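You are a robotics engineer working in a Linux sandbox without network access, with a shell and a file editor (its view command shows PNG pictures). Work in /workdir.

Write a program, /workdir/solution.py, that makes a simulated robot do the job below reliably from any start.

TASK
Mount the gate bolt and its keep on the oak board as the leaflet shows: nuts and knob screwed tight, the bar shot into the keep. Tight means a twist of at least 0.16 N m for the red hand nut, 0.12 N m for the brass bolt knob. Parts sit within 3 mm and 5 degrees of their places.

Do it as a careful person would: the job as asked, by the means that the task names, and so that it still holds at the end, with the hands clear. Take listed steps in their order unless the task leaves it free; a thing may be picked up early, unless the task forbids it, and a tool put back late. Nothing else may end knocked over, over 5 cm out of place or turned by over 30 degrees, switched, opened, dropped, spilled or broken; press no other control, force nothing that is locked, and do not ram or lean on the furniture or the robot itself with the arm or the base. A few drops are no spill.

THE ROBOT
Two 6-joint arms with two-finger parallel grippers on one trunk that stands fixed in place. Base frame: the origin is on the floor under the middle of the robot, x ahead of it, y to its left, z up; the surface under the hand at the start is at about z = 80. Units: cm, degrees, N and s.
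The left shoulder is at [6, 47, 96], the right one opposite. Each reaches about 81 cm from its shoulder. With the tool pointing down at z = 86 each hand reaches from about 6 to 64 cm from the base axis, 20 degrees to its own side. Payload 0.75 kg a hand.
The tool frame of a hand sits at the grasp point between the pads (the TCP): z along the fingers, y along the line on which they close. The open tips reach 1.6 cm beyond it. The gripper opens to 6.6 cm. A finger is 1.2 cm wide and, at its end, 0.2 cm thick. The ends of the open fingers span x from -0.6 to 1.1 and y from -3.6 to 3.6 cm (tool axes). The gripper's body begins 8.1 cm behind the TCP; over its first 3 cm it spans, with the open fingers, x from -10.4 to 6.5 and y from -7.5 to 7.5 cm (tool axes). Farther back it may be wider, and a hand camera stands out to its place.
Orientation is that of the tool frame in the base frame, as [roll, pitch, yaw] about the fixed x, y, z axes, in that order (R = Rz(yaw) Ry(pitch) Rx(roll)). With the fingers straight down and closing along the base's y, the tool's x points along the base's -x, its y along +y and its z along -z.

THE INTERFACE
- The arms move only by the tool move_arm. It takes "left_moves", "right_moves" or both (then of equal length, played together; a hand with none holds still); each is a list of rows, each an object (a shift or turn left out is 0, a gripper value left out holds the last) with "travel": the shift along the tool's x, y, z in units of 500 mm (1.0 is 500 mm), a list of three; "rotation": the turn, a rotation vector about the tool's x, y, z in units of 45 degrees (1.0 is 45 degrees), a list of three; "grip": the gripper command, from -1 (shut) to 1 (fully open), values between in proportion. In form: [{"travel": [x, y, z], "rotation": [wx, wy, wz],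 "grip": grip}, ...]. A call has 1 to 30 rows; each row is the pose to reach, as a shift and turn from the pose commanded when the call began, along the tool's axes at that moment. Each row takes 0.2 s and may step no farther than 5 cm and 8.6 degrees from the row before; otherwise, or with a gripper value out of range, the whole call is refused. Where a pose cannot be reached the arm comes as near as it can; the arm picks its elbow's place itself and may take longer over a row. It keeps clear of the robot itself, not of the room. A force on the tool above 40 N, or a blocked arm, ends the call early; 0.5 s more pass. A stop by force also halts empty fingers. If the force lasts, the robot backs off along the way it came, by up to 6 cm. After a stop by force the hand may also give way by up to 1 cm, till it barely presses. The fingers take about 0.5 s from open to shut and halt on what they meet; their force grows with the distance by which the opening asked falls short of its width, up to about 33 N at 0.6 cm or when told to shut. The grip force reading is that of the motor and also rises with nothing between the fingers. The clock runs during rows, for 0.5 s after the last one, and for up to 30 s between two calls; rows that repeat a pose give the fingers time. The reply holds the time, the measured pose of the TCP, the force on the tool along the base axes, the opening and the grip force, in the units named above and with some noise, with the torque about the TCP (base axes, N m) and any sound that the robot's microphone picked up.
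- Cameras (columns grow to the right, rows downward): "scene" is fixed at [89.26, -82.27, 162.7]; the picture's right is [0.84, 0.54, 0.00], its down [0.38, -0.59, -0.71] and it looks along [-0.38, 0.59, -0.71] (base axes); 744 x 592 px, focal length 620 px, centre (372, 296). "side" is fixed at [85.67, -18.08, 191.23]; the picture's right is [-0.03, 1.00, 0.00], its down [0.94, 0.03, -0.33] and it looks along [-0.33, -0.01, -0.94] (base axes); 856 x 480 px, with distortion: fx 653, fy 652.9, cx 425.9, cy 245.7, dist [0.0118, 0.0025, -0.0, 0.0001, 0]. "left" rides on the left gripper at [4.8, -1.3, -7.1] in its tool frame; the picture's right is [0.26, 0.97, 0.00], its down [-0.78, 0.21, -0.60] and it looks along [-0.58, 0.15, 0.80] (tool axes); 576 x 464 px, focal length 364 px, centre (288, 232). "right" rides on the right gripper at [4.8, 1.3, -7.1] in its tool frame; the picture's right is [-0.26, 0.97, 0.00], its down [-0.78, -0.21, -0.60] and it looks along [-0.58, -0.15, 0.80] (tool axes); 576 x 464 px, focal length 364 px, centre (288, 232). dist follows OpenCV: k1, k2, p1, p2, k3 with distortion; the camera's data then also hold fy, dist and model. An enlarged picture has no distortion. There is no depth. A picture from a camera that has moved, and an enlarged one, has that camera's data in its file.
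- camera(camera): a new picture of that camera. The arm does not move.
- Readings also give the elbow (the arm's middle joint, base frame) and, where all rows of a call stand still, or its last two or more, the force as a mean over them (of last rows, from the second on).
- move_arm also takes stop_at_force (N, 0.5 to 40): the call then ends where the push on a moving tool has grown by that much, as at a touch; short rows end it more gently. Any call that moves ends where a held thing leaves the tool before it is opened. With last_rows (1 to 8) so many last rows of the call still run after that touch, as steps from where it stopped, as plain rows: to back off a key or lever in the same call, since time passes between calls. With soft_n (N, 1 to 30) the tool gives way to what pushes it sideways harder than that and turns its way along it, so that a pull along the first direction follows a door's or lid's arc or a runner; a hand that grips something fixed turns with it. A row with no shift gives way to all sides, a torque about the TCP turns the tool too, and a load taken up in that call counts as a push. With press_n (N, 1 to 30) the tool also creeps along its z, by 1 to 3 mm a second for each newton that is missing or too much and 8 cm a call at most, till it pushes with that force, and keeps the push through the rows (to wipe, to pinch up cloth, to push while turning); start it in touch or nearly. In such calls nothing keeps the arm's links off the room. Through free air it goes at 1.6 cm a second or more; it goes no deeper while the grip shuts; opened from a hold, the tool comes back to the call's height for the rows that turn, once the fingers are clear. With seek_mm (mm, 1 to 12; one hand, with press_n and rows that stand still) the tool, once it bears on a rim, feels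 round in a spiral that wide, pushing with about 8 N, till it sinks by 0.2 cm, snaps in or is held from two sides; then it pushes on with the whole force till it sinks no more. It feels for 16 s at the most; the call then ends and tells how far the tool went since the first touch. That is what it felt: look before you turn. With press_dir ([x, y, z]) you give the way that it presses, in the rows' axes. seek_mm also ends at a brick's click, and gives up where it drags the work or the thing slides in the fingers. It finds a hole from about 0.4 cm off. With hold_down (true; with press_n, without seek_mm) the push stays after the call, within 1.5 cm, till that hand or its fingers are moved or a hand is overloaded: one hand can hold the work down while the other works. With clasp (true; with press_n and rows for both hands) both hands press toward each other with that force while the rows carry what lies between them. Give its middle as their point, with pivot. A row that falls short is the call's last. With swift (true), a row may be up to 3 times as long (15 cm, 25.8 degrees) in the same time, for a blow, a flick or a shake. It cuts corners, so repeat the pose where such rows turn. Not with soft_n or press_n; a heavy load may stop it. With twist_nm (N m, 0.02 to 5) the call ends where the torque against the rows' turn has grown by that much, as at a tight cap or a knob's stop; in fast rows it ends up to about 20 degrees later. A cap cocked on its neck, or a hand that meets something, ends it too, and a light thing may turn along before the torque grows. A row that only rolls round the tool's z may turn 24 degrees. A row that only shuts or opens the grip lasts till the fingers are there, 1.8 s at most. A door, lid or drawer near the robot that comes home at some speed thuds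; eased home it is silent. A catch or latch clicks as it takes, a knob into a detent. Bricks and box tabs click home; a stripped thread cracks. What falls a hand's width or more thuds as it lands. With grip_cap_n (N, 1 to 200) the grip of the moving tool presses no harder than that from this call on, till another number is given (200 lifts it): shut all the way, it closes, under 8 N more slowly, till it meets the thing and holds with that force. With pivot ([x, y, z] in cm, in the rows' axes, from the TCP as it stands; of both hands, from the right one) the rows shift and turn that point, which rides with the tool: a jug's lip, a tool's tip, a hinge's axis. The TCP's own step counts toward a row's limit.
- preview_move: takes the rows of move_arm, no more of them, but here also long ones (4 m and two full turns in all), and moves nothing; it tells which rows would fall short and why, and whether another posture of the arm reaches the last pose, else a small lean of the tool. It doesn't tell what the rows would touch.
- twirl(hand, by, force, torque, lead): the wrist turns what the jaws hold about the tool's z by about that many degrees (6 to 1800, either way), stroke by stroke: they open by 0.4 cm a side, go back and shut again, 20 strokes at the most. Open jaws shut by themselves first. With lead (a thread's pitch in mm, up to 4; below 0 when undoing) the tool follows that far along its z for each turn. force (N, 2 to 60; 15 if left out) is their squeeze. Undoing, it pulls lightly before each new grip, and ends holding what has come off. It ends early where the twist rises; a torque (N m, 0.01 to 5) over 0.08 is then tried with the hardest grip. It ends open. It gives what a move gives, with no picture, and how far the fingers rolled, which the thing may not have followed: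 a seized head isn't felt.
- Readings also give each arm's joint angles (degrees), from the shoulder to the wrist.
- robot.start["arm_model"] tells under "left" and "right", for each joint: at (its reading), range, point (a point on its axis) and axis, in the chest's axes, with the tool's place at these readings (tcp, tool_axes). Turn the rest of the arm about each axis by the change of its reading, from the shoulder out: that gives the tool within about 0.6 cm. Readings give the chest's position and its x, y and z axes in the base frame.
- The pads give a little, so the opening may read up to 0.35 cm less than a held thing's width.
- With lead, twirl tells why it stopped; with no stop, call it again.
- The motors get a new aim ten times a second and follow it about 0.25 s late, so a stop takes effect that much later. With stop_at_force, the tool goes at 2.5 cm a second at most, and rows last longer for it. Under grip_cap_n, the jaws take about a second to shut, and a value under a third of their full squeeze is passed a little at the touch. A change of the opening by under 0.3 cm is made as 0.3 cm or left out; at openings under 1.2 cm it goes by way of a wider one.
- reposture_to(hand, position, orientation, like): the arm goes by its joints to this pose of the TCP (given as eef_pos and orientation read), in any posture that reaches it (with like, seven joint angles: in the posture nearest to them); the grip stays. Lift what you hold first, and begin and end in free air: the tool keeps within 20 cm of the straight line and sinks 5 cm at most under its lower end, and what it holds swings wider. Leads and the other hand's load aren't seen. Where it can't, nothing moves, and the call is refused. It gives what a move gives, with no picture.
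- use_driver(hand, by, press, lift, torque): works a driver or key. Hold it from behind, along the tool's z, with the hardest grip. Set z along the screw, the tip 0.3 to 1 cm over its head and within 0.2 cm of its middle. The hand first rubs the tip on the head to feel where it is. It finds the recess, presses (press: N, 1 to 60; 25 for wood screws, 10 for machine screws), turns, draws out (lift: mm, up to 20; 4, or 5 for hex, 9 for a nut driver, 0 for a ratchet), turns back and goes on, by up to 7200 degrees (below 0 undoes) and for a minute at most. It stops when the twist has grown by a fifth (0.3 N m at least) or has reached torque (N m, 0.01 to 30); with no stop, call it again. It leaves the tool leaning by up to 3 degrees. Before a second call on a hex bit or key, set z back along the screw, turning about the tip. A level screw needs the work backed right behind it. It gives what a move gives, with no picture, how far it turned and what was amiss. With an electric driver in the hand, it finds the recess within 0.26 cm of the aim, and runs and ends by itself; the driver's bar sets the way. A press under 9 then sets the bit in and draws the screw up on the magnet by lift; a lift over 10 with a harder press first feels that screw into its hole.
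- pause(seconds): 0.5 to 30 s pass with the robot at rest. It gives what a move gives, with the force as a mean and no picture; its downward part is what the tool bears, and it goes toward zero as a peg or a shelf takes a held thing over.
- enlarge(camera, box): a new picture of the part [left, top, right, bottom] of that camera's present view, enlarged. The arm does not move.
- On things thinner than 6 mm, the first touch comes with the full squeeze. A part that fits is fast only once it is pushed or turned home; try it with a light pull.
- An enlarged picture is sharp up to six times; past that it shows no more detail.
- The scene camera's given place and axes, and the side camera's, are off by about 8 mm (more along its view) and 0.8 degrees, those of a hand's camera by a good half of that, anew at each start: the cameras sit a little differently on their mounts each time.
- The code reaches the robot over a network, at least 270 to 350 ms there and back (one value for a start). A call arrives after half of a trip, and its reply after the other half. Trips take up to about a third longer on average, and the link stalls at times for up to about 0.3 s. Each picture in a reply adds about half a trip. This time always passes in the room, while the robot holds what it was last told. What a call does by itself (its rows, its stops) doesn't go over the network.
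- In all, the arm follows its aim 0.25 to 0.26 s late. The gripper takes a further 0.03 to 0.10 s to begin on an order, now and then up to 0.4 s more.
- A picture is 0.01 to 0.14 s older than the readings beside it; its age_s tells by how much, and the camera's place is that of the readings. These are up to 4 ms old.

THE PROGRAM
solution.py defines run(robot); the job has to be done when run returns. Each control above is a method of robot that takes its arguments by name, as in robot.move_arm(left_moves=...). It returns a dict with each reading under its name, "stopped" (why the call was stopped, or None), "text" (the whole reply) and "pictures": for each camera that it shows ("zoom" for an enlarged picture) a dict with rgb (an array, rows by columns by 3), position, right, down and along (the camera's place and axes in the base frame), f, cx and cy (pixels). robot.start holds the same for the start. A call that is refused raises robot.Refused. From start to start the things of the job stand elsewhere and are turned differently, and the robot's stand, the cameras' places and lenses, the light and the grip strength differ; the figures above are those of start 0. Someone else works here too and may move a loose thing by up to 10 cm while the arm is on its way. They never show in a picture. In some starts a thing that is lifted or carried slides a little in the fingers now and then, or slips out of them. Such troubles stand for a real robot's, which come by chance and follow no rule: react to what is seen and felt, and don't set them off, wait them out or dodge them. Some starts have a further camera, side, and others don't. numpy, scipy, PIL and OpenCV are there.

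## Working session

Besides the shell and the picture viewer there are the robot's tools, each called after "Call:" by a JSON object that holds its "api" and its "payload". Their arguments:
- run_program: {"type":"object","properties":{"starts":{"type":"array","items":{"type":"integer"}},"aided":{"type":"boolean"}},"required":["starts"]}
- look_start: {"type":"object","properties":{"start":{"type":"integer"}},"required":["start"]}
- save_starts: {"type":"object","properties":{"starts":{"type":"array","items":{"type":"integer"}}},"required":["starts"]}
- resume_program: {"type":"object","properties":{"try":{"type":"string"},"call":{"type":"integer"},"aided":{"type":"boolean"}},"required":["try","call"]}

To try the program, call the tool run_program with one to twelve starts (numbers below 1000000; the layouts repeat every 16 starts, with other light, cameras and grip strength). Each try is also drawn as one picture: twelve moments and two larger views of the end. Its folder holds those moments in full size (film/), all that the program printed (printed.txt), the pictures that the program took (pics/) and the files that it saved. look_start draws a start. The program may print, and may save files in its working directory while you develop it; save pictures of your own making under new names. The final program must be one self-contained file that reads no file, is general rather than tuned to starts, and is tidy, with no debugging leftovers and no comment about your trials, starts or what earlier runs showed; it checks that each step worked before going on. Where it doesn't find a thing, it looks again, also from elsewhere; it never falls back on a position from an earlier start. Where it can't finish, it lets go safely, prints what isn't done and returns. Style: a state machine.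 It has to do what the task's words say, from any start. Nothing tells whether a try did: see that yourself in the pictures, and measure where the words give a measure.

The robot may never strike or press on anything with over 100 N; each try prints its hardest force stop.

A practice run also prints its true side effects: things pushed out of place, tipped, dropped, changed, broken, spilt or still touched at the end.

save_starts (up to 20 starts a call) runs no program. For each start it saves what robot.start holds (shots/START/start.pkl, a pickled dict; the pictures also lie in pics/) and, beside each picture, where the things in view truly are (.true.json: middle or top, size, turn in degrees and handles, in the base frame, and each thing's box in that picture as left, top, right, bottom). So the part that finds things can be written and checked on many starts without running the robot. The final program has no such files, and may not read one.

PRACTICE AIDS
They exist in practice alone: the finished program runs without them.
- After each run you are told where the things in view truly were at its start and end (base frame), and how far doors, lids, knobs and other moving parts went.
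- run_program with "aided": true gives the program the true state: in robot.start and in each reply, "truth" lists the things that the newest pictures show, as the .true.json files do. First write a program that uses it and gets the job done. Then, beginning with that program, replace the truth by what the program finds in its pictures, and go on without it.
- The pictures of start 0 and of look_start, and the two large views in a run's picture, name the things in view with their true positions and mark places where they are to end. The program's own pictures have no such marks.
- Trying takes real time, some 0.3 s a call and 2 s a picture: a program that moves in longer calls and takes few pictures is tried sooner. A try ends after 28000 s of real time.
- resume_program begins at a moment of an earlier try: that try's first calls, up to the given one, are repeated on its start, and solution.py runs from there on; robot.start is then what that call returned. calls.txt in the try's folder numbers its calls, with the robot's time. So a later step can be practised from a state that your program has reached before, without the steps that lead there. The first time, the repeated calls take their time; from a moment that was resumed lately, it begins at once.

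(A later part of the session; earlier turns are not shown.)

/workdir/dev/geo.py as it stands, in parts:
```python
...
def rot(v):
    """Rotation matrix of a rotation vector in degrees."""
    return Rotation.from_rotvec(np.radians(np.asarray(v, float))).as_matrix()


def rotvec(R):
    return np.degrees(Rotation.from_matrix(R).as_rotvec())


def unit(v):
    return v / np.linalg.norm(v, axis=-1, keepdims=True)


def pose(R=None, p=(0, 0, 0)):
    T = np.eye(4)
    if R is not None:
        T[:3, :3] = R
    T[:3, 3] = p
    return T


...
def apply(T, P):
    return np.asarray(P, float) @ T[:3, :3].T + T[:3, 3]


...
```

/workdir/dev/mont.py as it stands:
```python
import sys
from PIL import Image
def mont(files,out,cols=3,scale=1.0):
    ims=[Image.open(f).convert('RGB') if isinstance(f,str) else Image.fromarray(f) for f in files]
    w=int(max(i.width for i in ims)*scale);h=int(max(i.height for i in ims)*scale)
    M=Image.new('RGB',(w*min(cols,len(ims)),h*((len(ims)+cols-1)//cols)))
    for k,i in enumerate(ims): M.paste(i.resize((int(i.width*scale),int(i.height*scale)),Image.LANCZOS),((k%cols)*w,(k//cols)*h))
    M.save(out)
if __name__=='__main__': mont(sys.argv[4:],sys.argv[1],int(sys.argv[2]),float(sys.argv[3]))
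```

View /tmp/m.png

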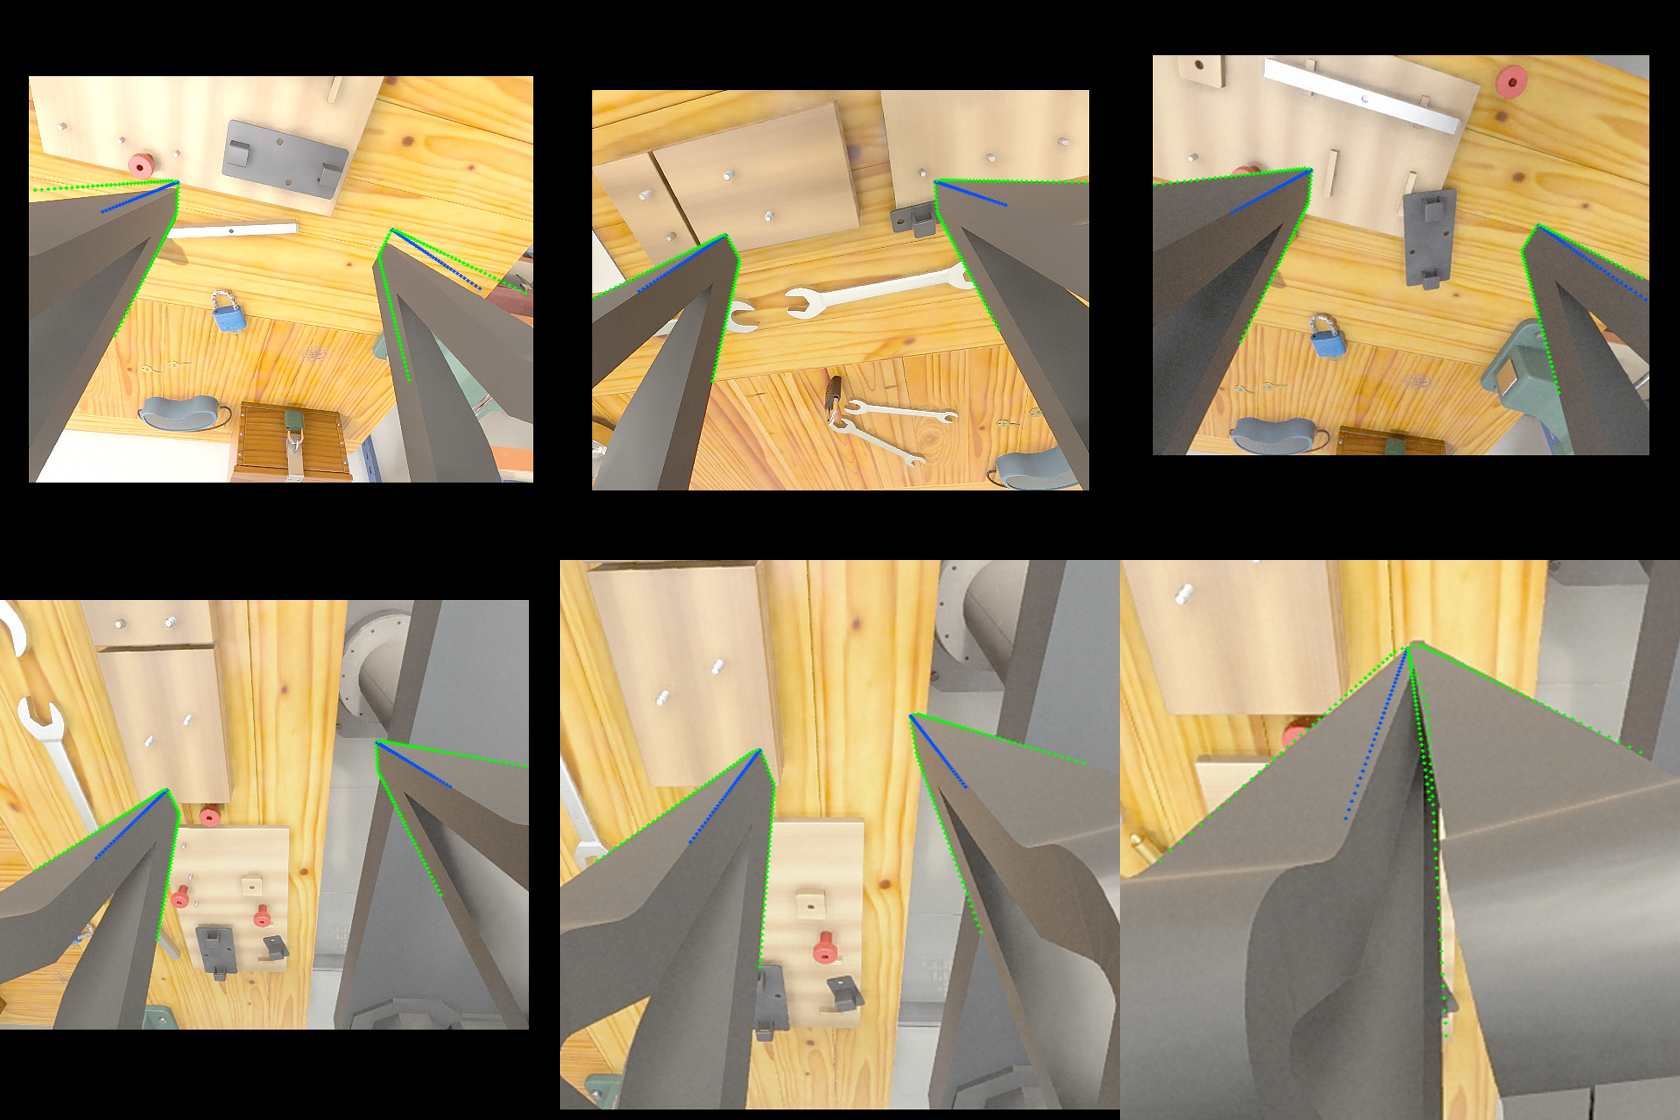

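```bash
cd /workdir; cat > dev/kin.py <<'E'
from geo import *


class Chain:
    """An arm's six turning joints, from the robot's own description of them."""

    def __init__(self, start, side):
        model = start["arm_model"][side]
        used = [i for i, (lo, hi) in enumerate(model["range"]) if hi > lo]
        chest = pose(np.array(start["chest axes"]).T, start["chest position"])
        self.used = used
        self.at = np.array(model["at"])[used]
        self.low, self.high = np.array(model["range"])[used].T
        self.points = apply(chest, np.array(model["point"])[used])
        self.axes = unit(np.array(model["axis"])[used] @ chest[:3, :3].T)
        u, _, v = np.linalg.svd(np.array(model["tool_axes"]).T)
        self.tool = chest @ pose(u @ v, model["tcp"])
        self.shoulder = self.points[1]

    def forward(self, q, with_slope=False):
        turns = Rotation.from_rotvec(self.axes * np.radians(q - self.at)[:, None]).as_matrix()
        R, p, axes, points = np.eye(3), np.zeros(3), [], []
        for turn, axis, point in zip(turns, self.axes, self.points):
            axes.append(R @ axis)
            points.append(R @ point + p)
            R, p = R @ turn, p + R @ (point - turn @ point)
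        T = pose(R, p) @ self.tool
        if not with_slope:
            return T
        axes, points = np.array(axes), np.array(points)
        return T, np.vstack([np.radians(np.cross(axes, T[:3, 3] - points)).T, axes.T]), points

    def solve(self, T, q):
        """The joint angles nearest to q that give the pose T, or None."""
        q = np.array(q, float)
        for _ in range(30):
            now, J, _ = self.forward(q, True)
            miss = np.r_[T[:3, 3] - now[:3, 3], rotvec(T[:3, :3] @ now[:3, :3].T)]
            if np.abs(miss).max() < 0.002:
                return q
            step = np.linalg.solve(J.T @ J + 1e-5 * np.eye(6), J.T @ miss)
            q += step * min(1.0, 25 / np.abs(step).max())
        return None
E
cat > /tmp/r.py <<'E'
import pickle,sys,time
sys.path.insert(0,'dev')
from kin import *
np.set_printoptions(precision=2,suppress=True,linewidth=200)
d=pickle.load(open('shots/0/start.pkl','rb'));C=Chain(d,'right')
print(C.points, C.tool)
L=pickle.load(open('runs/004_start0/log.pkl','rb'))
def tool(r,h):return pose(Rotation.from_euler('xyz',r[h+'_orientation'],degrees=True).as_matrix(),r[h+'_eef_pos'])
for l in L[:4]+L[45:52]+L[63:70]:
    r=l['read'];q=np.array(r['right_joint angles'])[C.used];T=C.forward(q);M=tool(r,'right');print(q,T[:3,3]-M[:3,3],rotvec(T[:3,:3]@M[:3,:3].T))
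D=pickle.load(open('runs/004_start0/steps.pkl','rb'))
for ax,c,p,w,f,q in D[::3]:
    q=np.array(q)[C.used];Tc=pose(np.diag([-1.,1,-1]),c);qc=C.solve(Tc,q);qm=C.solve(pose(rot(w)@Tc[:3,:3],p),q);print(ax,qm,qc-qm,f)
for s in range(1,16,4):
    d=pickle.load(open(f'shots/{s}/start.pkl','rb'))
    for h in('left','right'):
        C=Chain(d,h);print(np.linalg.norm(np.diff(np.vstack([C.points,C.tool[:3,3]]),axis=0),axis=1),C.tool[:3,3]-d[h+'_eef_pos'])
E
python3 /tmp/r.py
```

```text
[[  6.   -46.99  91.2 ]
 [  6.   -46.99  96.01]
 [ 14.38 -31.7  121.14]
 [ 23.67 -14.76 126.32]
 [ 28.31  -6.3  128.91]
 [ 28.22  -6.45 118.43]] [[ -1.    -0.    -0.01  28.15]
 [ -0.     1.    -0.01  -6.58]
 [  0.01  -0.01  -1.   108.93]
 [  0.     0.     0.     1.  ]]
[-22.1 -39.4 106.4  11.2  96.3 -29.2] [0.01 0.03 0.  ] [ 0.02 -0.    0.06]
[-22.1 -39.4 106.4  11.2  96.3 -29.2] [0.01 0.03 0.  ] [ 0.02 -0.    0.06]
[-50.  -38.  106.7  18.2 101.6 -54.5] [ 0.    0.04 -0.  ] [ 0.08 -0.02  0.02]
[42.2 17.9 92.4  0.4 69.4 42.1] [-0.    0.04  0.04] [ 0.08 -0.02  0.  ]
[ 43.1  21.5  75.6   0.4  82.5 122.7] [-0.01  0.01  0.02] [ 0.01 -0.03 -0.01]
[43.1 22.  74.7  0.4 83.3 83.5] [-0.01  0.01 -0.01] [-0.07 -0.01 -0.  ]
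[43.1 22.1 74.6  0.4 83.3 43.5] [-0.01  0.03 -0.01] [-0.01  0.02 -0.  ]
[43.1 22.1 74.4  0.3 83.5  3.3] [-0.02  0.01  0.04] [ 0.02 -0.03 -0.09]
[ 43.1  22.2  74.4   0.3  83.5 -36.6] [-0.   -0.02 -0.05] [-0.06  0.    0.01]
[ 43.1  22.2  74.3   0.2  83.5 -76.5] [ 0.02 -0.01  0.01] [-0.03 -0.08 -0.08]
[  43.2   23.1   79.3    0.4   77.  -175.3] [0.05 0.01 0.06] [ 0.11 -0.08 -0.05]
[ 40.4  16.8  76.8  10.8  79.9 -61.9] [-0.01  0.06 -0.  ] [-0.03 -0.03  0.  ]
[ 34.4  12.9  85.9  26.7  71.4 -73.7] [-0.03  0.01  0.02] [-0.08 -0.02 -0.02]
[ 28.8  11.4  94.1  44.7  66.7 -88.3] [-0.01 -0.01 -0.01] [-0.05  0.    0.02]
[ 50.8  28.5  57.4 -13.4 103.2 -52.3] [-0.03  0.03  0.04] [ 0.05 -0.07  0.05]
[ 41.5  36.3  44.7   8.9 115.7 -56.7] [-0.02  0.    0.02] [0.06 0.06 0.07]
[ 51.1  11.6  85.6 -15.   69.2 -46.7] [-0.03  0.03 -0.01] [ 0.02 -0.   -0.  ]
[ 50.1   1.1  89.1  -2.1  90.  -51.2] [-0.01  0.01  0.04] [ 0.1  -0.05  0.03]
0 [42.18 17.92 92.44  0.35 69.41 42.1 ] [-0.14  0.68 -0.41 -0.32 -0.   -0.13] [-4.1, -2.8, 1.8]
0 [41.69 18.7  91.69  0.42 69.6  41.59] [-0.05  0.5  -0.59 -0.38  0.14 -0.02] [-7.5, -6.2, -1.9]
0 [41.32 19.41 90.57  0.42 70.01 41.22] [-0.06  0.39 -0.41 -0.38  0.06 -0.03] [-6.6, -5.7, -1.1]
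0 [41.37 19.4  90.65  0.42 69.94 41.27] [ 0.27 -0.2   0.45 -0.38 -0.2   0.3 ] [3.1, 2.0, 0.8]
0 [41.76 19.36 91.78  0.45 69.63 41.64] [ 0.28 -0.75  0.24 -0.41 -0.22  0.33] [7.5, 6.0, 0.2]
0 [42.23 19.05 92.59  0.37 69.33 42.14] [ 0.21 -1.04  0.34 -0.33 -0.24  0.23] [7.0, 6.5, -0.9]
0 [42.66 18.38 93.56  0.38 69.03 42.56] [ 0.19 -0.95  0.26 -0.34 -0.24  0.21] [7.5, 6.8, -1.4]
0 [42.83 17.98 94.09  0.46 68.68 42.7 ] [ 0.15 -0.74  0.02 -0.43 -0.    0.21] [5.6, 4.5, -1.8]
0 [42.61 17.93 93.76  0.39 68.86 42.51] [-0.04 -0.11 -0.53 -0.36  0.13 -0.01] [-3.0, -2.5, -3.2]
0 [42.32 17.98 92.61  0.42 69.39 42.21] [-0.15  0.42 -0.28 -0.38 -0.09 -0.11] [-6.5, -4.7, -1.2]
1 [42.35 18.38 92.07  0.42 69.54 42.25] [ 0.26  0.57 -0.57 -0.38  0.05  0.3 ] [-6.3, -6.7, -0.7]
1 [42.82 19.07 91.1   0.49 69.74 42.7 ] [ 0.22  0.42 -0.45 -0.46  0.15  0.28] [-6.9, -5.7, -1.4]
1 [43.   19.24 90.88  0.49 69.79 42.88] [-0.1   0.07  0.05 -0.46  0.   -0.05] [1.1, 1.8, 1.5]
1 [42.51 19.28 91.31  0.4  69.82 42.42] [-0.05 -0.51  0.47 -0.36 -0.32 -0.02] [5.2, 5.9, 0.9]
1 [42.   19.22 92.17  0.44 69.51 41.98] [ 0.02 -1.    0.43 -0.41 -0.3  -0.03] [7.8, 7.1, -1.0]
1 [41.61 18.77 92.87  0.51 69.34 41.47] [-0.04 -1.07  0.54 -0.47 -0.41  0.04] [8.7, 6.5, -1.4]
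1 [41.25 18.1  93.91  0.43 68.9  41.13] [-0.12 -0.93  0.3  -0.4  -0.25 -0.08] [7.4, 7.2, -0.8]
1 [41.3  18.08 93.79  0.44 68.89 41.18] [ 0.27 -0.38 -0.38 -0.41  0.03  0.32] [-2.4, -1.1, -3.4]
1 [41.81 18.02 92.8   0.42 69.17 41.7 ] [ 0.22  0.21 -0.2  -0.38  0.04  0.25] [-5.6, -6.1, -1.2]
2 [41.98 18.09 92.36  0.41 69.67 41.98] [ 0.19  0.12 -0.34 -0.37  0.14  0.12] [-5.3, -4.7, -2.1]
2 [41.98 18.07 92.01  0.46 70.4  41.87] [ 0.19 -0.15 -0.46 -0.43  0.16  0.24] [-1.9, -2.8, -2.3]
2 [41.99 18.09 91.56  0.45 71.12 41.88] [ 0.18 -0.27 -0.17 -0.41 -0.3   0.22] [-1.1, -1.9, -1.5]
2 [41.98 18.06 91.58  0.49 70.42 41.86] [ 0.19  0.05  0.28 -0.45 -0.36  0.24] [-1.0, -0.3, 1.2]
2 [41.95 18.09 91.94  0.51 69.61 41.81] [ 0.23  0.32  0.39 -0.48 -0.3   0.29] [0.5, 0.4, 3.6]
2 [42.1  18.29 92.34  0.43 69.07 41.99] [ 0.07  0.42  0.43 -0.4  -0.52  0.11] [0.2, -0.6, 2.9]
2 [42.09 18.54 92.79  0.44 68.22 42.07] [ 0.08  0.49  0.42 -0.41 -0.43  0.03] [0.3, 1.6, 4.4]
2 [42.09 18.62 93.12  0.43 68.1  42.07] [ 0.09  0.3  -0.06 -0.39 -0.05  0.03] [-1.7, -1.6, 0.7]
2 [42.08 18.68 92.82  0.48 68.85 42.05] [ 0.1  -0.07 -0.19 -0.44 -0.05  0.06] [-4.5, -3.0, -1.5]
[ 4.81 30.59 20.    9.99 10.48  9.49] [0.02 0.   0.01]
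[ 4.8  30.59 20.   10.   10.47  9.5 ] [ 0.02 -0.01  0.01]
[ 4.81 30.59 20.   10.   10.47  9.5 ] [ 0.01  0.   -0.01]
[ 4.8  30.58 20.   10.   10.47  9.5 ] [ 0.01  0.   -0.01]
[ 4.8  30.58 20.   10.   10.48  9.5 ] [ 0.   -0.01  0.02]
[ 4.81 30.59 20.   10.   10.47  9.5 ] [0.   0.02 0.02]
[ 4.81 30.59 20.   10.   10.47  9.5 ] [ 0.01  0.   -0.02]
[ 4.8  30.58 20.   10.   10.48  9.49] [-0.01  0.   -0.02]
```

```bash
cd /workdir; cat > dev/arm0.py <<'E'
from kin import *
import pickle,time,os
DOWN=np.diag([-1.,1,-1])
def down(p,yaw=0,pitch=0,roll=0): return pose(rot([0,0,yaw])@rot([0,pitch,0])@rot([roll,0,0])@DOWN,p)
class Arm:
    def __init__(s,robot,side):
        s.robot,s.side=robot,side;s.chain=Chain(robot.start,side);s.grip=1.
        s.band=np.array([[-.12,-.9,-.47,-.4,-.25,-.12],[.2,.55,.47,.4,.25,.2]])
        s.read(robot.start);s.aim=s.q.copy();s.hist=[]
    def read(s,r):
        s.r=r;n=s.side
        s.T=pose(Rotation.from_euler('xyz',r[n+'_orientation'],degrees=True).as_matrix(),r[n+'_eef_pos'])
        q=np.array(r[n+'_joint angles'])[s.chain.used];s.q=s.chain.solve(s.T,q)
        if s.q is None:s.q=q
        s.width=r[n+'_grip_width']
    def run(s,path,learn=False,**kw):
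        q0=s.q.copy();prev=s.q;off=s.aim-s.q;aims=[];d=np.zeros(6)
        for q in path:
            mv=np.abs(q-prev)>.025;d=np.where(mv,np.sign(q-prev),d);prev=np.where(mv,q,prev)
            off=np.where(d>0,s.band[1],np.where(d<0,s.band[0],off));aims.append(prev+off)
        while aims:
            T0=s.chain.forward(s.aim);rows=[]
            for a in aims[:30]:
                D=inv(T0)@s.chain.forward(a);w=rotvec(D[:3,:3])
                if rows and abs(a[5]-s.aim[5])>150:break
                rows.append(dict(travel=list(D[:3,3]/50),rotation=list(w/45),grip=s.grip))
            s.read(s.robot.move_arm(**{s.side+'_moves':rows},**kw));s.aim=aims[len(rows)-1];aims=aims[len(rows):]
            if s.r['stopped']:print('STOP',s.r['stopped']);s.aim=s.q.copy();return
        s.hist.append((s.q.copy(),s.aim-s.q,d,s.q-q0,learn))
        if learn:
            for j in range(6):
                if d[j]:
                    k=int(d[j]>0);s.band[k,j]+=.7*np.clip(path[-1][j]-s.q[j],-.5,.5)
    def solve(s,T):
        sh=s.chain.shoulder;az=np.degrees(np.arctan2(T[1,3]-sh[1],T[0,3]-sh[0]))*s.chain.axes[0,2]
        best=None
        for r in(-120,0,120):
            q=s.chain.solve(T,[az,20,70,0,85,r])
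            if q is None:continue
            q[5]=(q[5]+180)%360-180
            if (q>s.chain.low+2).all() and (q<s.chain.high-2).all():return q
    def go(s,T,speed=3.2,**kw):
        q=s.solve(T)
        if q is None:print('no ik',T[:3,3]);return False
        Ts=[s.chain.forward(s.q+(q-s.q)*t) for t in np.linspace(0,1,9)]
        need=8*max(max(np.linalg.norm(a[:3,3]-b[:3,3])/speed,np.linalg.norm(rotvec(a[:3,:3]@b[:3,:3].T))/6.5) for a,b in zip(Ts,Ts[1:]))
        n=int(np.ceil(need))+2;v=np.minimum(1,np.minimum(np.arange(1,n+1)/2,np.arange(n,0,-1)/2.5)) ;t=np.cumsum(v)/v.sum()
        s.run([s.q+(q-s.q)*x for x in t],**kw);return True
    def err(s,T):return np.r_[s.T[:3,3]-T[:3,3],rotvec(s.T[:3,:3]@T[:3,:3].T)]
    def settle(s,T,n=3):
        for i in range(n):
            q=s.chain.solve(T,s.q);s.run([q,q],learn=True);print('   settle',s.err(T).round(2),(s.q-q).round(2))
    def jaws(s,w):
        s.grip=w/3.3-1;s.read(s.robot.move_arm(**{s.side+'_moves':[dict(grip=s.grip)]}))
LOG=[]
def shot(arm,box=None,tag='',cam=None):
    cam=cam or arm.side
    r=arm.robot.camera(camera=cam) if box is None else arm.robot.enlarge(camera=cam,box=box)
    p=r['pictures'][cam if box is None else 'zoom']
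    LOG.append(dict(tag=tag,cam=cam,pic=dict(p,rgb=cv2.imencode('.png',p['rgb'])[1]),read={k:v for k,v in arm.r.items() if k not in('pictures','text','truth')}))
    return p
def dump(*a): pickle.dump((LOG,*a),open('log.pkl','wb'))
E
cat > /tmp/e.py <<'E'
import sys;sys.path.insert(0,'/workdir/dev')
from arm0 import *
np.set_printoptions(precision=2,suppress=True,linewidth=200)
def run(robot):
    A=Arm(robot,'right');L=Arm(robot,'left')
    A.go(down([26,-20,118]))
    A.go(down([17,-54,112],10,-12))
    shot(A,None,'leaf')
    A.go(down([24,-52,118],10,-8))
    shot(A,None,'leaf')
    shot(A,[100,0,330,185],'leaf')
    shot(A,[300,0,530,185],'leaf')
    A.go(down([26,-20,118]))
    for p,yaw in(([40,-14,92],0),([40,-20,90],90),([44,-10,91],-60),([25,-25,86],20),([45,-25,91],0)):
        T=down(p,yaw);A.go(down(np.add(p,[0,0,5]),yaw));A.go(T,1.5);print(p,A.err(T));A.settle(T)
        for dz in(-1,-2):
            T=down(np.add(p,[0,0,dz]),yaw);q=A.chain.solve(T,A.q);A.run([A.q+(q-A.q)*t for t in(.02,.3,.6,1)],learn=True);print(' down',A.err(T))
        for dx,dy in((.15,0),(0,.15),(-.1,-.1)):
            T=down(np.add(p,[dx,dy,-2]),yaw);A.settle(T,1)
        print(A.band.ravel())
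        A.go(down(np.add(p,[0,0,8]),yaw))
    dump(A.hist)
E
cp /tmp/e.py solution.py
```

```text
(no output)
```

Call:
{"api": "run_program", "payload": {"starts": [0], "aided": true}}

```text
start 0: the program ran to its end; ended at 111 s after 64 calls; force stops 0; side effects: none; picture: runs/006_start0/film.png
truly, at the start (base frame, cm): bolt plate middle [40.2, 26.5, 82.7], turned -90.0 degrees; bolt keep middle [30.4, 26.0, 81.9], turned 18.0 degrees; square steel bar middle [50.3, 22.1, 80.6], turned -74.0 degrees; red hand nut middle [32.4, 15.9, 82.3], turned 136.0 degrees; red hand nut middle [37.8, -1.9, 81.4], turned -179.0 degrees; red hand nut middle [43.6, 11.9, 82.3], turned 64.0 degrees; brass bolt knob middle [50.4, 9.4, 81.2], turned 22.0 degrees; gate bolt parts board middle [37.2, 17.5, 80.9], turned -90.0 degrees; oak sample board middle [40.0, -15.0, 82.4], turned -90.0 degrees; twenty-two millimetre spanner middle [53.8, -3.9, 80.4], turned -88.0 degrees; blue padlock shackle middle [62.5, 22.5, 80.6], slid to 0.95 (shut 0.0, open 0.9); blue padlock middle [66.3, 24.2, 80.9], turned -65.0 degrees; blue padlock key middle [68.2, 25.1, 80.9], turned -65.0 degrees
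truly, at the end (base frame, cm): bolt plate middle [40.2, 26.5, 82.7], turned -90.0 degrees; bolt keep middle [30.4, 26.0, 81.9], turned 18.0 degrees; square steel bar middle [50.3, 22.1, 80.6], turned -74.0 degrees; red hand nut middle [32.4, 15.9, 82.3], turned 136.0 degrees; red hand nut middle [37.8, -1.9, 81.4], turned -179.0 degrees; red hand nut middle [43.6, 11.9, 82.3], turned 64.0 degrees; brass bolt knob middle [50.4, 9.4, 81.2], turned 22.0 degrees; oak sample board middle [40.0, -15.0, 82.4], turned -90.0 degrees; twenty-four millimetre spanner middle [54.6, -31.5, 80.5], turned 91.0 degrees; twenty-two millimetre spanner middle [53.8, -3.9, 80.4], turned -88.0 degrees; gate bolt parts board middle [37.2, 17.5, 80.9], turned -90.0 degrees; small padlock shackle middle [69.6, -13.2, 85.2], slid to 0.8 (shut 0.0, open 0.8); gate bolt leaflet middle [37.8, -52.9, 93.3], turned -94.0 degrees; small padlock middle [69.6, -13.2, 81.6], turned 145.0 degrees; big padlock shackle middle [71.2, -38.4, 86.2], slid to 1.05 (shut 0.0, open 1.1); large lock nut middle [57.0, -50.5, 81.3], turned -90.0 degrees
truly, parts that move: blue padlock shackle slides from 0 (shut) to 9 (open) mm: 9.5 at the start, 9.5 to 9.5 on the way, 9.5 at the end; small padlock shackle slides from 0 (shut) to 8 (open) mm: 8 at the start, 8 to 8 on the way, 8 at the end; big padlock shackle slides from 0 (shut) to 11 (open) mm: 10.5 at the start, 10.5 to 10.5 on the way, 10.5 at the end
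[-0.07 -0.04 -0.12 -0.1   0.2  -0.1 ] [-0.    0.1   0.1   0.05  0.02  0.07]
   settle [ 0.    0.06 -0.01 -0.1  -0.1   0.3 ] [ 0.13  0.06 -0.08 -0.16  0.   -0.1 ]
   settle [ 0.02  0.01  0.1   0.1  -0.1  -0.1 ] [-0.02 -0.13 -0.01  0.02 -0.    0.08]
[ 0.03 -0.88 -0.41 -0.69  0.27  0.32  0.16  0.52 -0.02 -0.48  0.14  0.5 ]
[44, -10, 91] [-0.04 -0.05  0.   -0.46  0.2  -0.2 ]
   settle [-0.06 -0.04 -0.13 -0.41  0.11 -0.2 ] [ 0.1   0.19 -0.09 -0.22  0.26  0.33]
   settle [-0.09 -0.08 -0.26 -0.27  0.07 -0.2 ] [ 0.06  0.02  0.47 -0.14 -0.25  0.28]
   settle [ 0.01 -0.08 -0.07  0.07  0.27  0.2 ] [-0.16  0.04  0.07  0.25  0.04 -0.4 ]
 down [ 0.15  0.02  0.24 -0.1   0.17 -0.2 ]
 down [ 0.13  0.11  0.14  0.2  -0.35 -0.  ]
   settle [-0.01  0.15  0.03 -0.04 -0.14  0.2 ] [ 0.17  0.16 -0.34 -0.13  0.11 -0.  ]
   settle [ 0.    0.02  0.01 -0.14  0.04 -0.3 ] [ 0.04  0.13 -0.25 -0.07  0.25  0.36]
   settle [-0.12 -0.04 -0.31 -0.37  0.25 -0.2 ] [ 0.1   0.25  0.15 -0.1   0.03  0.32]
[-0.15 -1.29 -0.22 -0.65 -0.21 -0.08  0.2   0.16  0.34 -0.19  0.03  0.2 ]
[25, -25, 86] [ 0.01  0.03  0.12  0.49 -0.46  0.  ]
   settle [-0.01 -0.02  0.1   0.2  -0.25  0.  ] [ 0.03 -0.35  0.2  -0.08 -0.16  0.08]
   settle [ 0.01  0.    0.13  0.2  -0.25  0.  ] [ 0.03 -0.35  0.12 -0.08 -0.08  0.08]
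   settle [0.   0.   0.06 0.32 0.01 0.1 ] [-0.15 -0.21  0.13  0.29 -0.14 -0.44]
 down [ 0.    0.01 -0.03 -0.28 -0.1   0.2 ]
 down [ 0.02 -0.06 -0.05  0.03 -0.09  0.3 ]
   settle [ 0.09  0.03  0.05 -0.26  0.12  0.3 ] [-0.04  0.19 -0.4  -0.11  0.48 -0.26]
   settle [ 0.16  0.13  0.51  0.93 -0.51 -0.1 ] [-0.22 -1.02  0.04  0.32 -0.05 -0.35]
   settle [-0.01 -0.03  0.   -0.06 -0.13 -0.2 ] [ 0.07 -0.06  0.09 -0.2  -0.06  0.41]
[-0.   -0.94 -0.25 -0.26 -0.05  0.34  0.17  0.63  0.21 -0.37 -0.04  0.17]
[45, -25, 91] [-0.16  0.13 -0.26  0.1   0.6  -0.3 ]
   settle [-0.17  0.11 -0.13  0.2   0.5  -0.3 ] [0.04 0.13 0.06 0.45 0.14 0.18]
   settle [-0.09  0.04 -0.01  0.1   0.2  -0.2 ] [ 0.02 -0.02  0.06  0.2   0.09  0.15]
   settle [ 0.03 -0.01  0.04  0.   -0.1   0.1 ] [-0.01 -0.04 -0.01 -0.05 -0.03 -0.09]
 down [-0.05 -0.09 -0.18 -0.2   0.1   0.2 ]
 down [ 0.07  0.08 -0.05  0.3   0.1  -0.  ]
   settle [-0.03 -0.09 -0.17 -0.2   0.2   0.  ] [-0.05  0.18  0.07 -0.08  0.03 -0.01]
   settle [ 0.05 -0.06 -0.09 -0.1   0.1   0.1 ] [-0.08  0.18 -0.1  -0.04  0.06 -0.16]
   settle [ 0.06 -0.05 -0.02 -0.1   0.1   0.1 ] [-0.08  0.15 -0.2  -0.04  0.19 -0.16]
[ 0.01 -1.24 -0.32 -0.62 -0.24  0.29  0.22  0.32  0.4  -0.46 -0.06  0.57]
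```

```bash
cd /workdir; cat > /tmp/r.py <<'E'
import pickle,sys,time
sys.path.insert(0,'dev')
from kin import *
from mont import mont
np.set_printoptions(precision=2,suppress=True,linewidth=200)
d=pickle.load(open('shots/0/start.pkl','rb'));C=Chain(d,'right')
L,H=pickle.load(open('runs/006_start0/log.pkl','rb'))
mont([cv2.imdecode(l['pic']['rgb'],1)[::-1,::-1].copy() for l in L],'/tmp/m.png',2)
for q,off,dr,dq,le in H[4:40]:print(off,dr.astype(int),dq if abs(dq).max()<9 else '')
D=pickle.load(open('runs/004_start0/steps.pkl','rb'))
X=[];Y=[]
for ax,c,p,w,f,q in D:
    q=np.array(q)[C.used];Tc=pose(np.diag([-1.,1,-1]),c);qc=C.solve(Tc,q);qm=C.solve(pose(rot(w)@Tc[:3,:3],p),q);X.append(qc-qm);Y.append(f)
X=np.c_[X,np.ones(len(X))];Y=np.array(Y);K=np.linalg.lstsq(X[:,[0,1,2,4,6]],Y,rcond=None)[0];print(K,(Y-X[:,[0,1,2,4,6]]@K).std(0))
E
python3 /tmp/r.py
```

```text
[-0.15  0.75 -0.17 -0.17 -0.01 -0.18] [-1  1  1  0 -1 -1] 
[ 0.04  0.31  0.44 -0.42 -0.49  0.26] [-1  1  1  1 -1 -1] [-0.18  2.56  5.73  1.02 -7.98 -0.44]
[ 0.31 -1.15 -0.19 -0.62 -0.21  0.27] [ 1 -1 -1 -1 -1  1] [ 0.04  0.02 -0.31 -0.58 -0.28  0.3 ]
[ 0.23 -1.24  0.26 -0.55  0.34  0.1 ] [ 1 -1  1 -1  1  1] [ 0.16 -0.09  0.49 -0.23 -0.05  0.23]
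[-0.   -1.23 -0.24 -0.26  0.03 -0.08] [-1 -1 -1  0  1 -1] [-0.17 -0.13 -0.25 -0.3   0.37 -0.19]
[ 0.24  0.7   0.02 -0.27 -0.16  0.54] [ 1  1  1  1 -1  1] [ 0.12  0.39  1.37  0.97 -1.96 -0.36]
[ 0.11  0.57 -0.01 -0.56  0.17  0.4 ] [ 0  1  1 -1 -1  1] [ 0.12  0.87  0.79 -0.66 -1.88  0.43]
[-0.06  0.39 -0.57 -0.55  0.36 -0.02] [-1  1 -1  0  1 -1] [-0.23  0.32 -0.14 -0.01  0.24 -0.23]
[ 0.2  -1.35 -0.11 -0.48 -0.15  0.44] [ 1 -1 -1  0  1  1] [ 0.27 -0.08 -0.68 -0.07  0.69  0.29]
[-0.1  -1.16  0.39 -0.33 -0.11  0.13] [-1 -1  1  1 -1 -1] [-0.12 -0.75  0.77  0.46 -0.58 -0.27]
[ 0.27 -0.57 -1.29 -0.49  0.63  0.06] [-1 -1 -1 -1  1  1] 
[ 0.24 -1.    0.36 -0.52 -0.05  0.32] [-1 -1  1  0 -1 -1] 
[ 0.25  0.44  0.45 -0.51 -0.49  0.34] [ 1  1  1 -1 -1  1] [ 0.29  3.41  5.14 -0.07 -7.98  0.31]
[ 0.22  0.41  0.26 -0.57 -0.25  0.64] [ 1  0  1  1 -1 -1] [ 0.03  0.03  0.19  0.39 -0.24 -0.63]
[ 0.24 -0.8  -0.02 -0.74 -0.03  0.43] [ 0 -1  0 -1 -1  1] [-0.01 -0.44  0.28 -0.17 -0.36  0.56]
[ 0.14  0.6  -0.47 -0.7   0.23  0.27] [ 0  1 -1 -1  1  0] [ 0.09  0.25 -0.04 -0.17 -0.09  0.16]
[ 0.06  0.51  0.04 -0.77  0.27  0.42] [-1  1  1  0 -1 -1] [-0.22  0.99  0.82  0.07 -1.73 -0.15]
[ 0.26  0.62 -0.08 -0.79  0.31  0.41] [ 1  1  1 -1 -1  0] [ 0.11  0.68  0.73  0.   -1.42  0.01]
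[ 0.02  0.49 -0.49 -0.81  0.13  0.35] [-1  1 -1 -1  1 -1] [-0.09  0.39 -0.4  -0.04  0.29 -0.07]
[ 0.12 -0.99 -0.38 -0.64  0.27  0.53] [ 1 -1 -1 -1 -1  1] [ 0.41 -0.08 -0.11 -0.21 -0.05  0.1 ]
[ 0.04 -0.84 -0.02 -0.48  0.27  0.3 ] [-1 -1  1  1 -1 -1] [-0.32 -0.59  0.71  0.18 -0.25  0.  ]
[ 0.28 -0.84 -0.91 -0.44  0.32  0.24] [ 1 -1 -1  0  1 -1] 
[ 0.12  0.29 -0.33 -0.24  0.02  0.15] [ 1  1 -1  1  1  1] 
[-0.02  0.28  0.41 -0.31 -0.38  0.03] [-1  1  1  1 -1 -1] [ 0.02  1.09  7.33  0.05 -8.23 -0.06]
[-0.06 -1.07  0.07 -0.26  0.01 -0.01] [-1 -1  1  1 -1 -1] [ 0.03 -0.05  0.34 -0.03 -0.39  0.04]
[-0.09 -1.03 -0.43 -0.18  0.33 -0.19] [-1 -1  1  1 -1 -1] [-0.04 -0.17  0.56  0.07 -0.51 -0.05]
[ 0.09 -1.04 -0.48 -0.47  0.1   0.29] [-1  0 -1  1  1 -1] [-0.22  0.02 -0.4   0.39  0.28 -0.68]
[ 0.28  0.17  0.81 -0.74 -0.68  0.43] [ 1  1  1 -1 -1  1] [ 0.04  0.74  0.01 -0.19 -0.7   0.47]
[ 0.22  0.27  0.36 -0.6   0.01  0.13] [ 1  1  1 -1 -1 -1] [ 0.14  0.14  1.89 -0.15 -2.61 -0.03]
[-0.13  0.11 -0.12 -0.27 -0.    0.14] [-1  1 -1  1  1 -1] [ 0.03  0.4  -0.51 -0.02  0.42 -0.16]
[ 0.18 -1.15  0.52 -0.24 -0.26  0.09] [ 1 -1  1  1 -1  1] [ 0.1  -0.03  0.1   0.05  0.13  0.59]
[-0.18 -1.36  0.29 -0.16 -0.22 -0.17] [-1 -1  1  1 -1 -1] [-0.07 -0.45  1.45 -0.02 -0.68 -0.16]
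[-0.03 -1.4  -0.33 -0.39 -0.02 -0.2 ] [-1 -1 -1  1  1 -1] 
[ 0.03 -0.25  0.05 -0.32  0.14 -0.  ] [ 1 -1  1 -1 -1 -1] 
[-0.18  0.66  0.   -0.15  0.3   0.12] [-1  1  1  1 -1  1] 
[-0.18  0.51 -0.42 -0.11  0.19 -0.16] [-1  1 -1  1  1 -1] [-0.02  0.15 -0.14 -0.04  0.35  0.01]
[[-0.38 -3.11  0.07]
 [-5.26 -4.78  2.93]
 [ 6.86  5.97  5.61]
 [-1.32 -1.43  0.82]
 [-0.74 -0.28  0.13]] [1.49 1.29 0.68]
```

View /tmp/m.png

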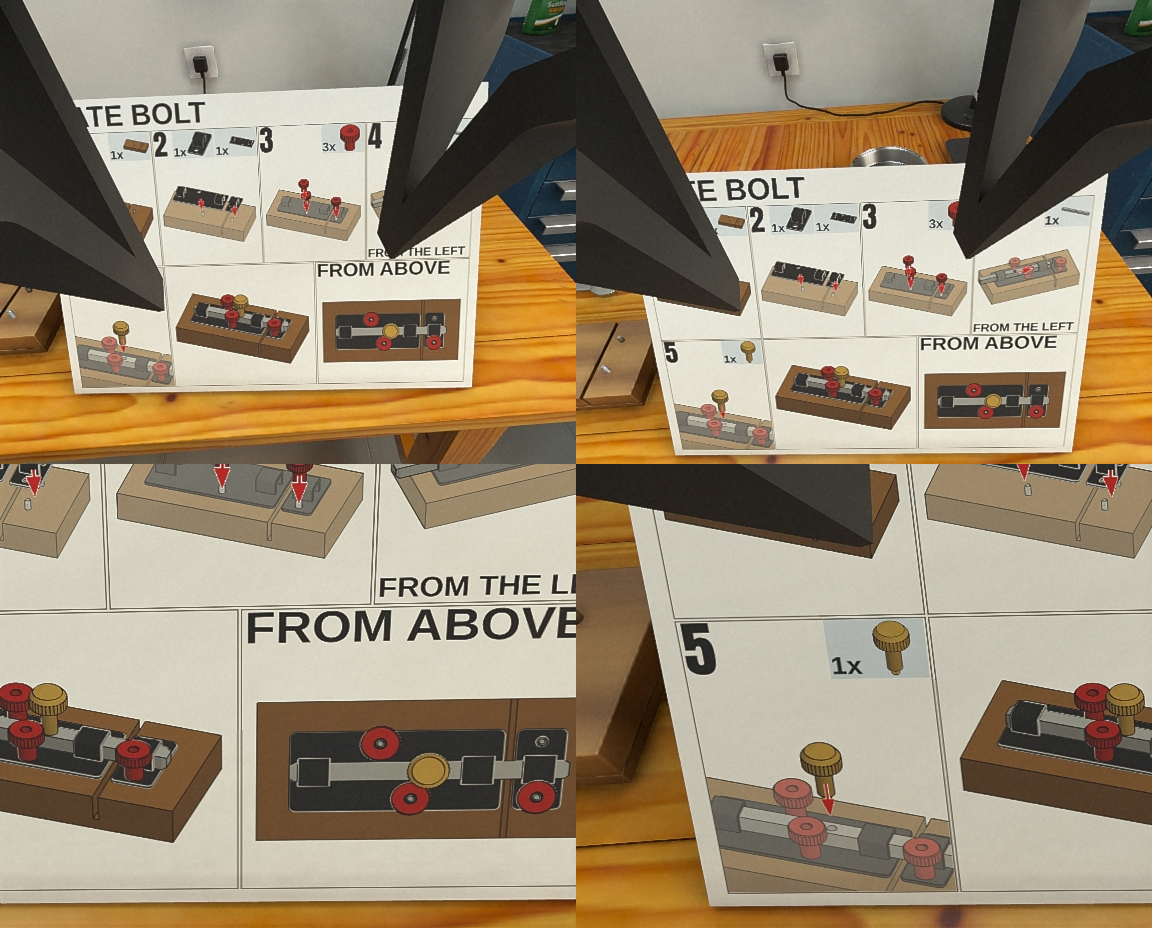

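```bash
cd /workdir; python3 - <<'E'
s=open('dev/arm0.py').read()
a=s.index("class Arm:");b=s.index("    def solve(s,T):")
s=s[:a]+'''class Arm:
    def __init__(s,robot,side):
        s.robot,s.side=robot,side;s.chain=Chain(robot.start,side);s.grip=1.
        s.half=np.array([.14,.7,.42,.12,.22,.14]);s.centre=np.array([0,-.2,0,0,0,0.])
        s.read(robot.start);s.aim=s.q.copy();s.hist=[]
    def read(s,r):
        s.r=r;n=s.side
        s.T=pose(Rotation.from_euler('xyz',r[n+'_orientation'],degrees=True).as_matrix(),r[n+'_eef_pos'])
        q=np.array(r[n+'_joint angles'])[s.chain.used];s.q=s.chain.solve(s.T,q)
        if s.q is None:s.q=q
        s.width=r[n+'_grip_width']
    def run(s,path,learn=False,**kw):
        q0=s.q.copy();prev=s.q;off=s.aim-s.q;aims=[];d=np.zeros(6)
        for i,q in enumerate(path):
            mv=np.abs(q-prev)>.02;d=np.where(mv,np.sign(q-prev),d);prev=np.where(mv,q,prev)
            off=off+np.where(d!=0,(s.centre+d*s.half-off)*(.65 if i<len(path)-1 else 1),0);aims.append(prev+off)
        while aims:
            T0=s.chain.forward(s.aim);rows=[]
            for a in aims[:30]:
                D=inv(T0)@s.chain.forward(a);w=rotvec(D[:3,:3])
                if rows and abs(a[5]-s.aim[5])>150:break
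                rows.append(dict(travel=list(D[:3,3]/50),rotation=list(w/45),grip=s.grip))
            s.read(s.robot.move_arm(**{s.side+'_moves':rows},**kw));s.aim=aims[len(rows)-1];aims=aims[len(rows):]
            if s.r['stopped']:print('STOP',s.r['stopped']);s.aim=s.q.copy();return
        s.hist.append((s.q.copy(),s.aim-s.q,d,s.q-q0,learn))
        if learn:s.centre+=.7*np.clip(path[-1]-s.q,-.5,.5)*(d!=0)
    def gauge(s):
        q=s.q.copy();o=[]
        for d in(1,-1,1):
            g=q+d*np.array([1,1,-1,1,1,1])*.8;s.run([s.q+(g-s.q)*t for t in(.2,.4,.6,.75,.9,1)]);o.append(s.aim-s.q)
        h=((o[0]+o[2])/2-o[1])/2*[1,1,-1,1,1,1];c=((o[0]+o[2])/2+o[1])/2;print('gauge',s.side,h,c,o[0]-o[2]);s.half=np.clip(h,.03,1.5)*.9;s.centre=c
    def fine(s,T,n=3):
        out=[]
        for i in range(n):
            _,J,_=s.chain.forward(s.q,True);e=-s.err(T);W=np.array([1/.02,1/.02,1/.25,1/.7,1/.7,1/.2])
            use=np.ones(6,bool)
            for k in range(2):
                A=(J*use)*W[:,None];dq=np.linalg.solve(A.T@A+np.diag(1/np.array([.15,.15,.15,.5,.5,1])**2),A.T@(e*W));use&=np.abs(dq)>np.array([.15,.25,.25,.04,.04,.1]) if k==0 else use
            dq*=use
            s.run([s.q+dq*t for t in(.5,.8,1,1)],learn=True);out.append(s.err(T)[[0,1,2,5]])
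        return np.array(out)
'''+s[b:]
s=s.replace("for t in(.5,.8,1,1)],learn=True)","for t in(.5,.8,1,1)],learn=True)")
open('dev/arm0.py','w').write(s)
E
cat > /tmp/e.py <<'E'
import sys;sys.path.insert(0,'/workdir/dev')
from arm0 import *
np.set_printoptions(precision=2,suppress=True,linewidth=200)
def run(robot):
    A=Arm(robot,'right');L=Arm(robot,'left');tr={}
    def note(r):
        for t in r['truth']: tr[t['name'],tuple(t['centre'])]=t
    note(robot.start)
    for a,sg in((A,-1),(L,1)):
        a.go(down([a.T[0,3],a.T[1,3],max(a.T[2,3],110)]));a.go(down([15,sg*30,113]))
    for a,sg in((A,-1),(L,1)):
        for p,yaw in(([16,26,113],0),([17,6,112],0),([33,8,106],0),([33,24,109],0),([28,14,104],-sg*60),([28,14,104],sg*50)):
            a.go(down([p[0],p[1]*sg,p[2]],yaw));shot(a,None,'survey')
            if p[1]==8:
                for w in(4,2):a.jaws(w);shot(a,None,'jaws')
                a.jaws(6.6)
        a.gauge()
        a.go(down([15,sg*30,113]))
    T=list(tr.values());side={}
    for t in T:
        n=t['name']
        if n not in('bolt plate','bolt keep','square steel bar','brass bolt knob','oak sample board','red hand nut'):continue
        c=np.array(t['centre']);a=min((A,L),key=lambda a:np.linalg.norm(a.chain.shoulder-c))
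        if n=='red hand nut' and side.get(n):continue
        side[n]=1
        rad=c-a.chain.shoulder;az=np.degrees(np.arctan2(rad[1],rad[0]));dist=np.hypot(*rad[:2])
        yaw=t['yaw']+(90 if n=='brass bolt knob' else 0)
        if n=='red hand nut':yaw=az
        yaw=az+(yaw-az+90)%180-90
        b=L if a is A else A
        ok=False
        for h in(11,4.5) if n!='oak sample board' else (11,5):
            for lean in(0,12,24,36):
                G=down(c,yaw);G=pose(rot(np.array([rad[1],-rad[0],0])/dist*lean)@G[:3,:3],c)@pose(None,(0,0,-h))
                if a.solve(G) is not None:
                    if not ok:
                        U=G.copy();U[2,3]=100;U[:2,3]-=rad[:2]/dist*8
                        a.go(U)
                    a.go(G,2);ok=True
                    shot(a,None,n+f'|{h}');shot(a,[140,30,430,264] if h>6 else [120,40,450,306],n+f'|{h}z');break
        if n=='oak sample board':
            G=down(c+[0,-1,5],yaw)
            if a.solve(G) is not None:
                a.go(G,1);print(a.err(G)[[0,1,2,5]],a.fine(G).ravel())
                G[2,3]-=.6;q=a.chain.solve(G,a.q);a.run([a.q+(q-a.q)*t for t in(.25,.5,.75,1,1)],learn=True);print(a.err(G)[[0,1,2,5]],a.fine(G,1).ravel())
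                G[:2,3]+=.12;print(a.fine(G,2).ravel())
        if ok:
            U=a.T.copy();U[2,3]=100;U[:2,3]-=rad[:2]/dist*8;a.go(U)
            a.go(down([20,np.sign(a.chain.shoulder[1])*24,108]))
    dump(A.hist,L.hist,T)
E
cp /tmp/e.py solution.py
```

```text
(no output)
```

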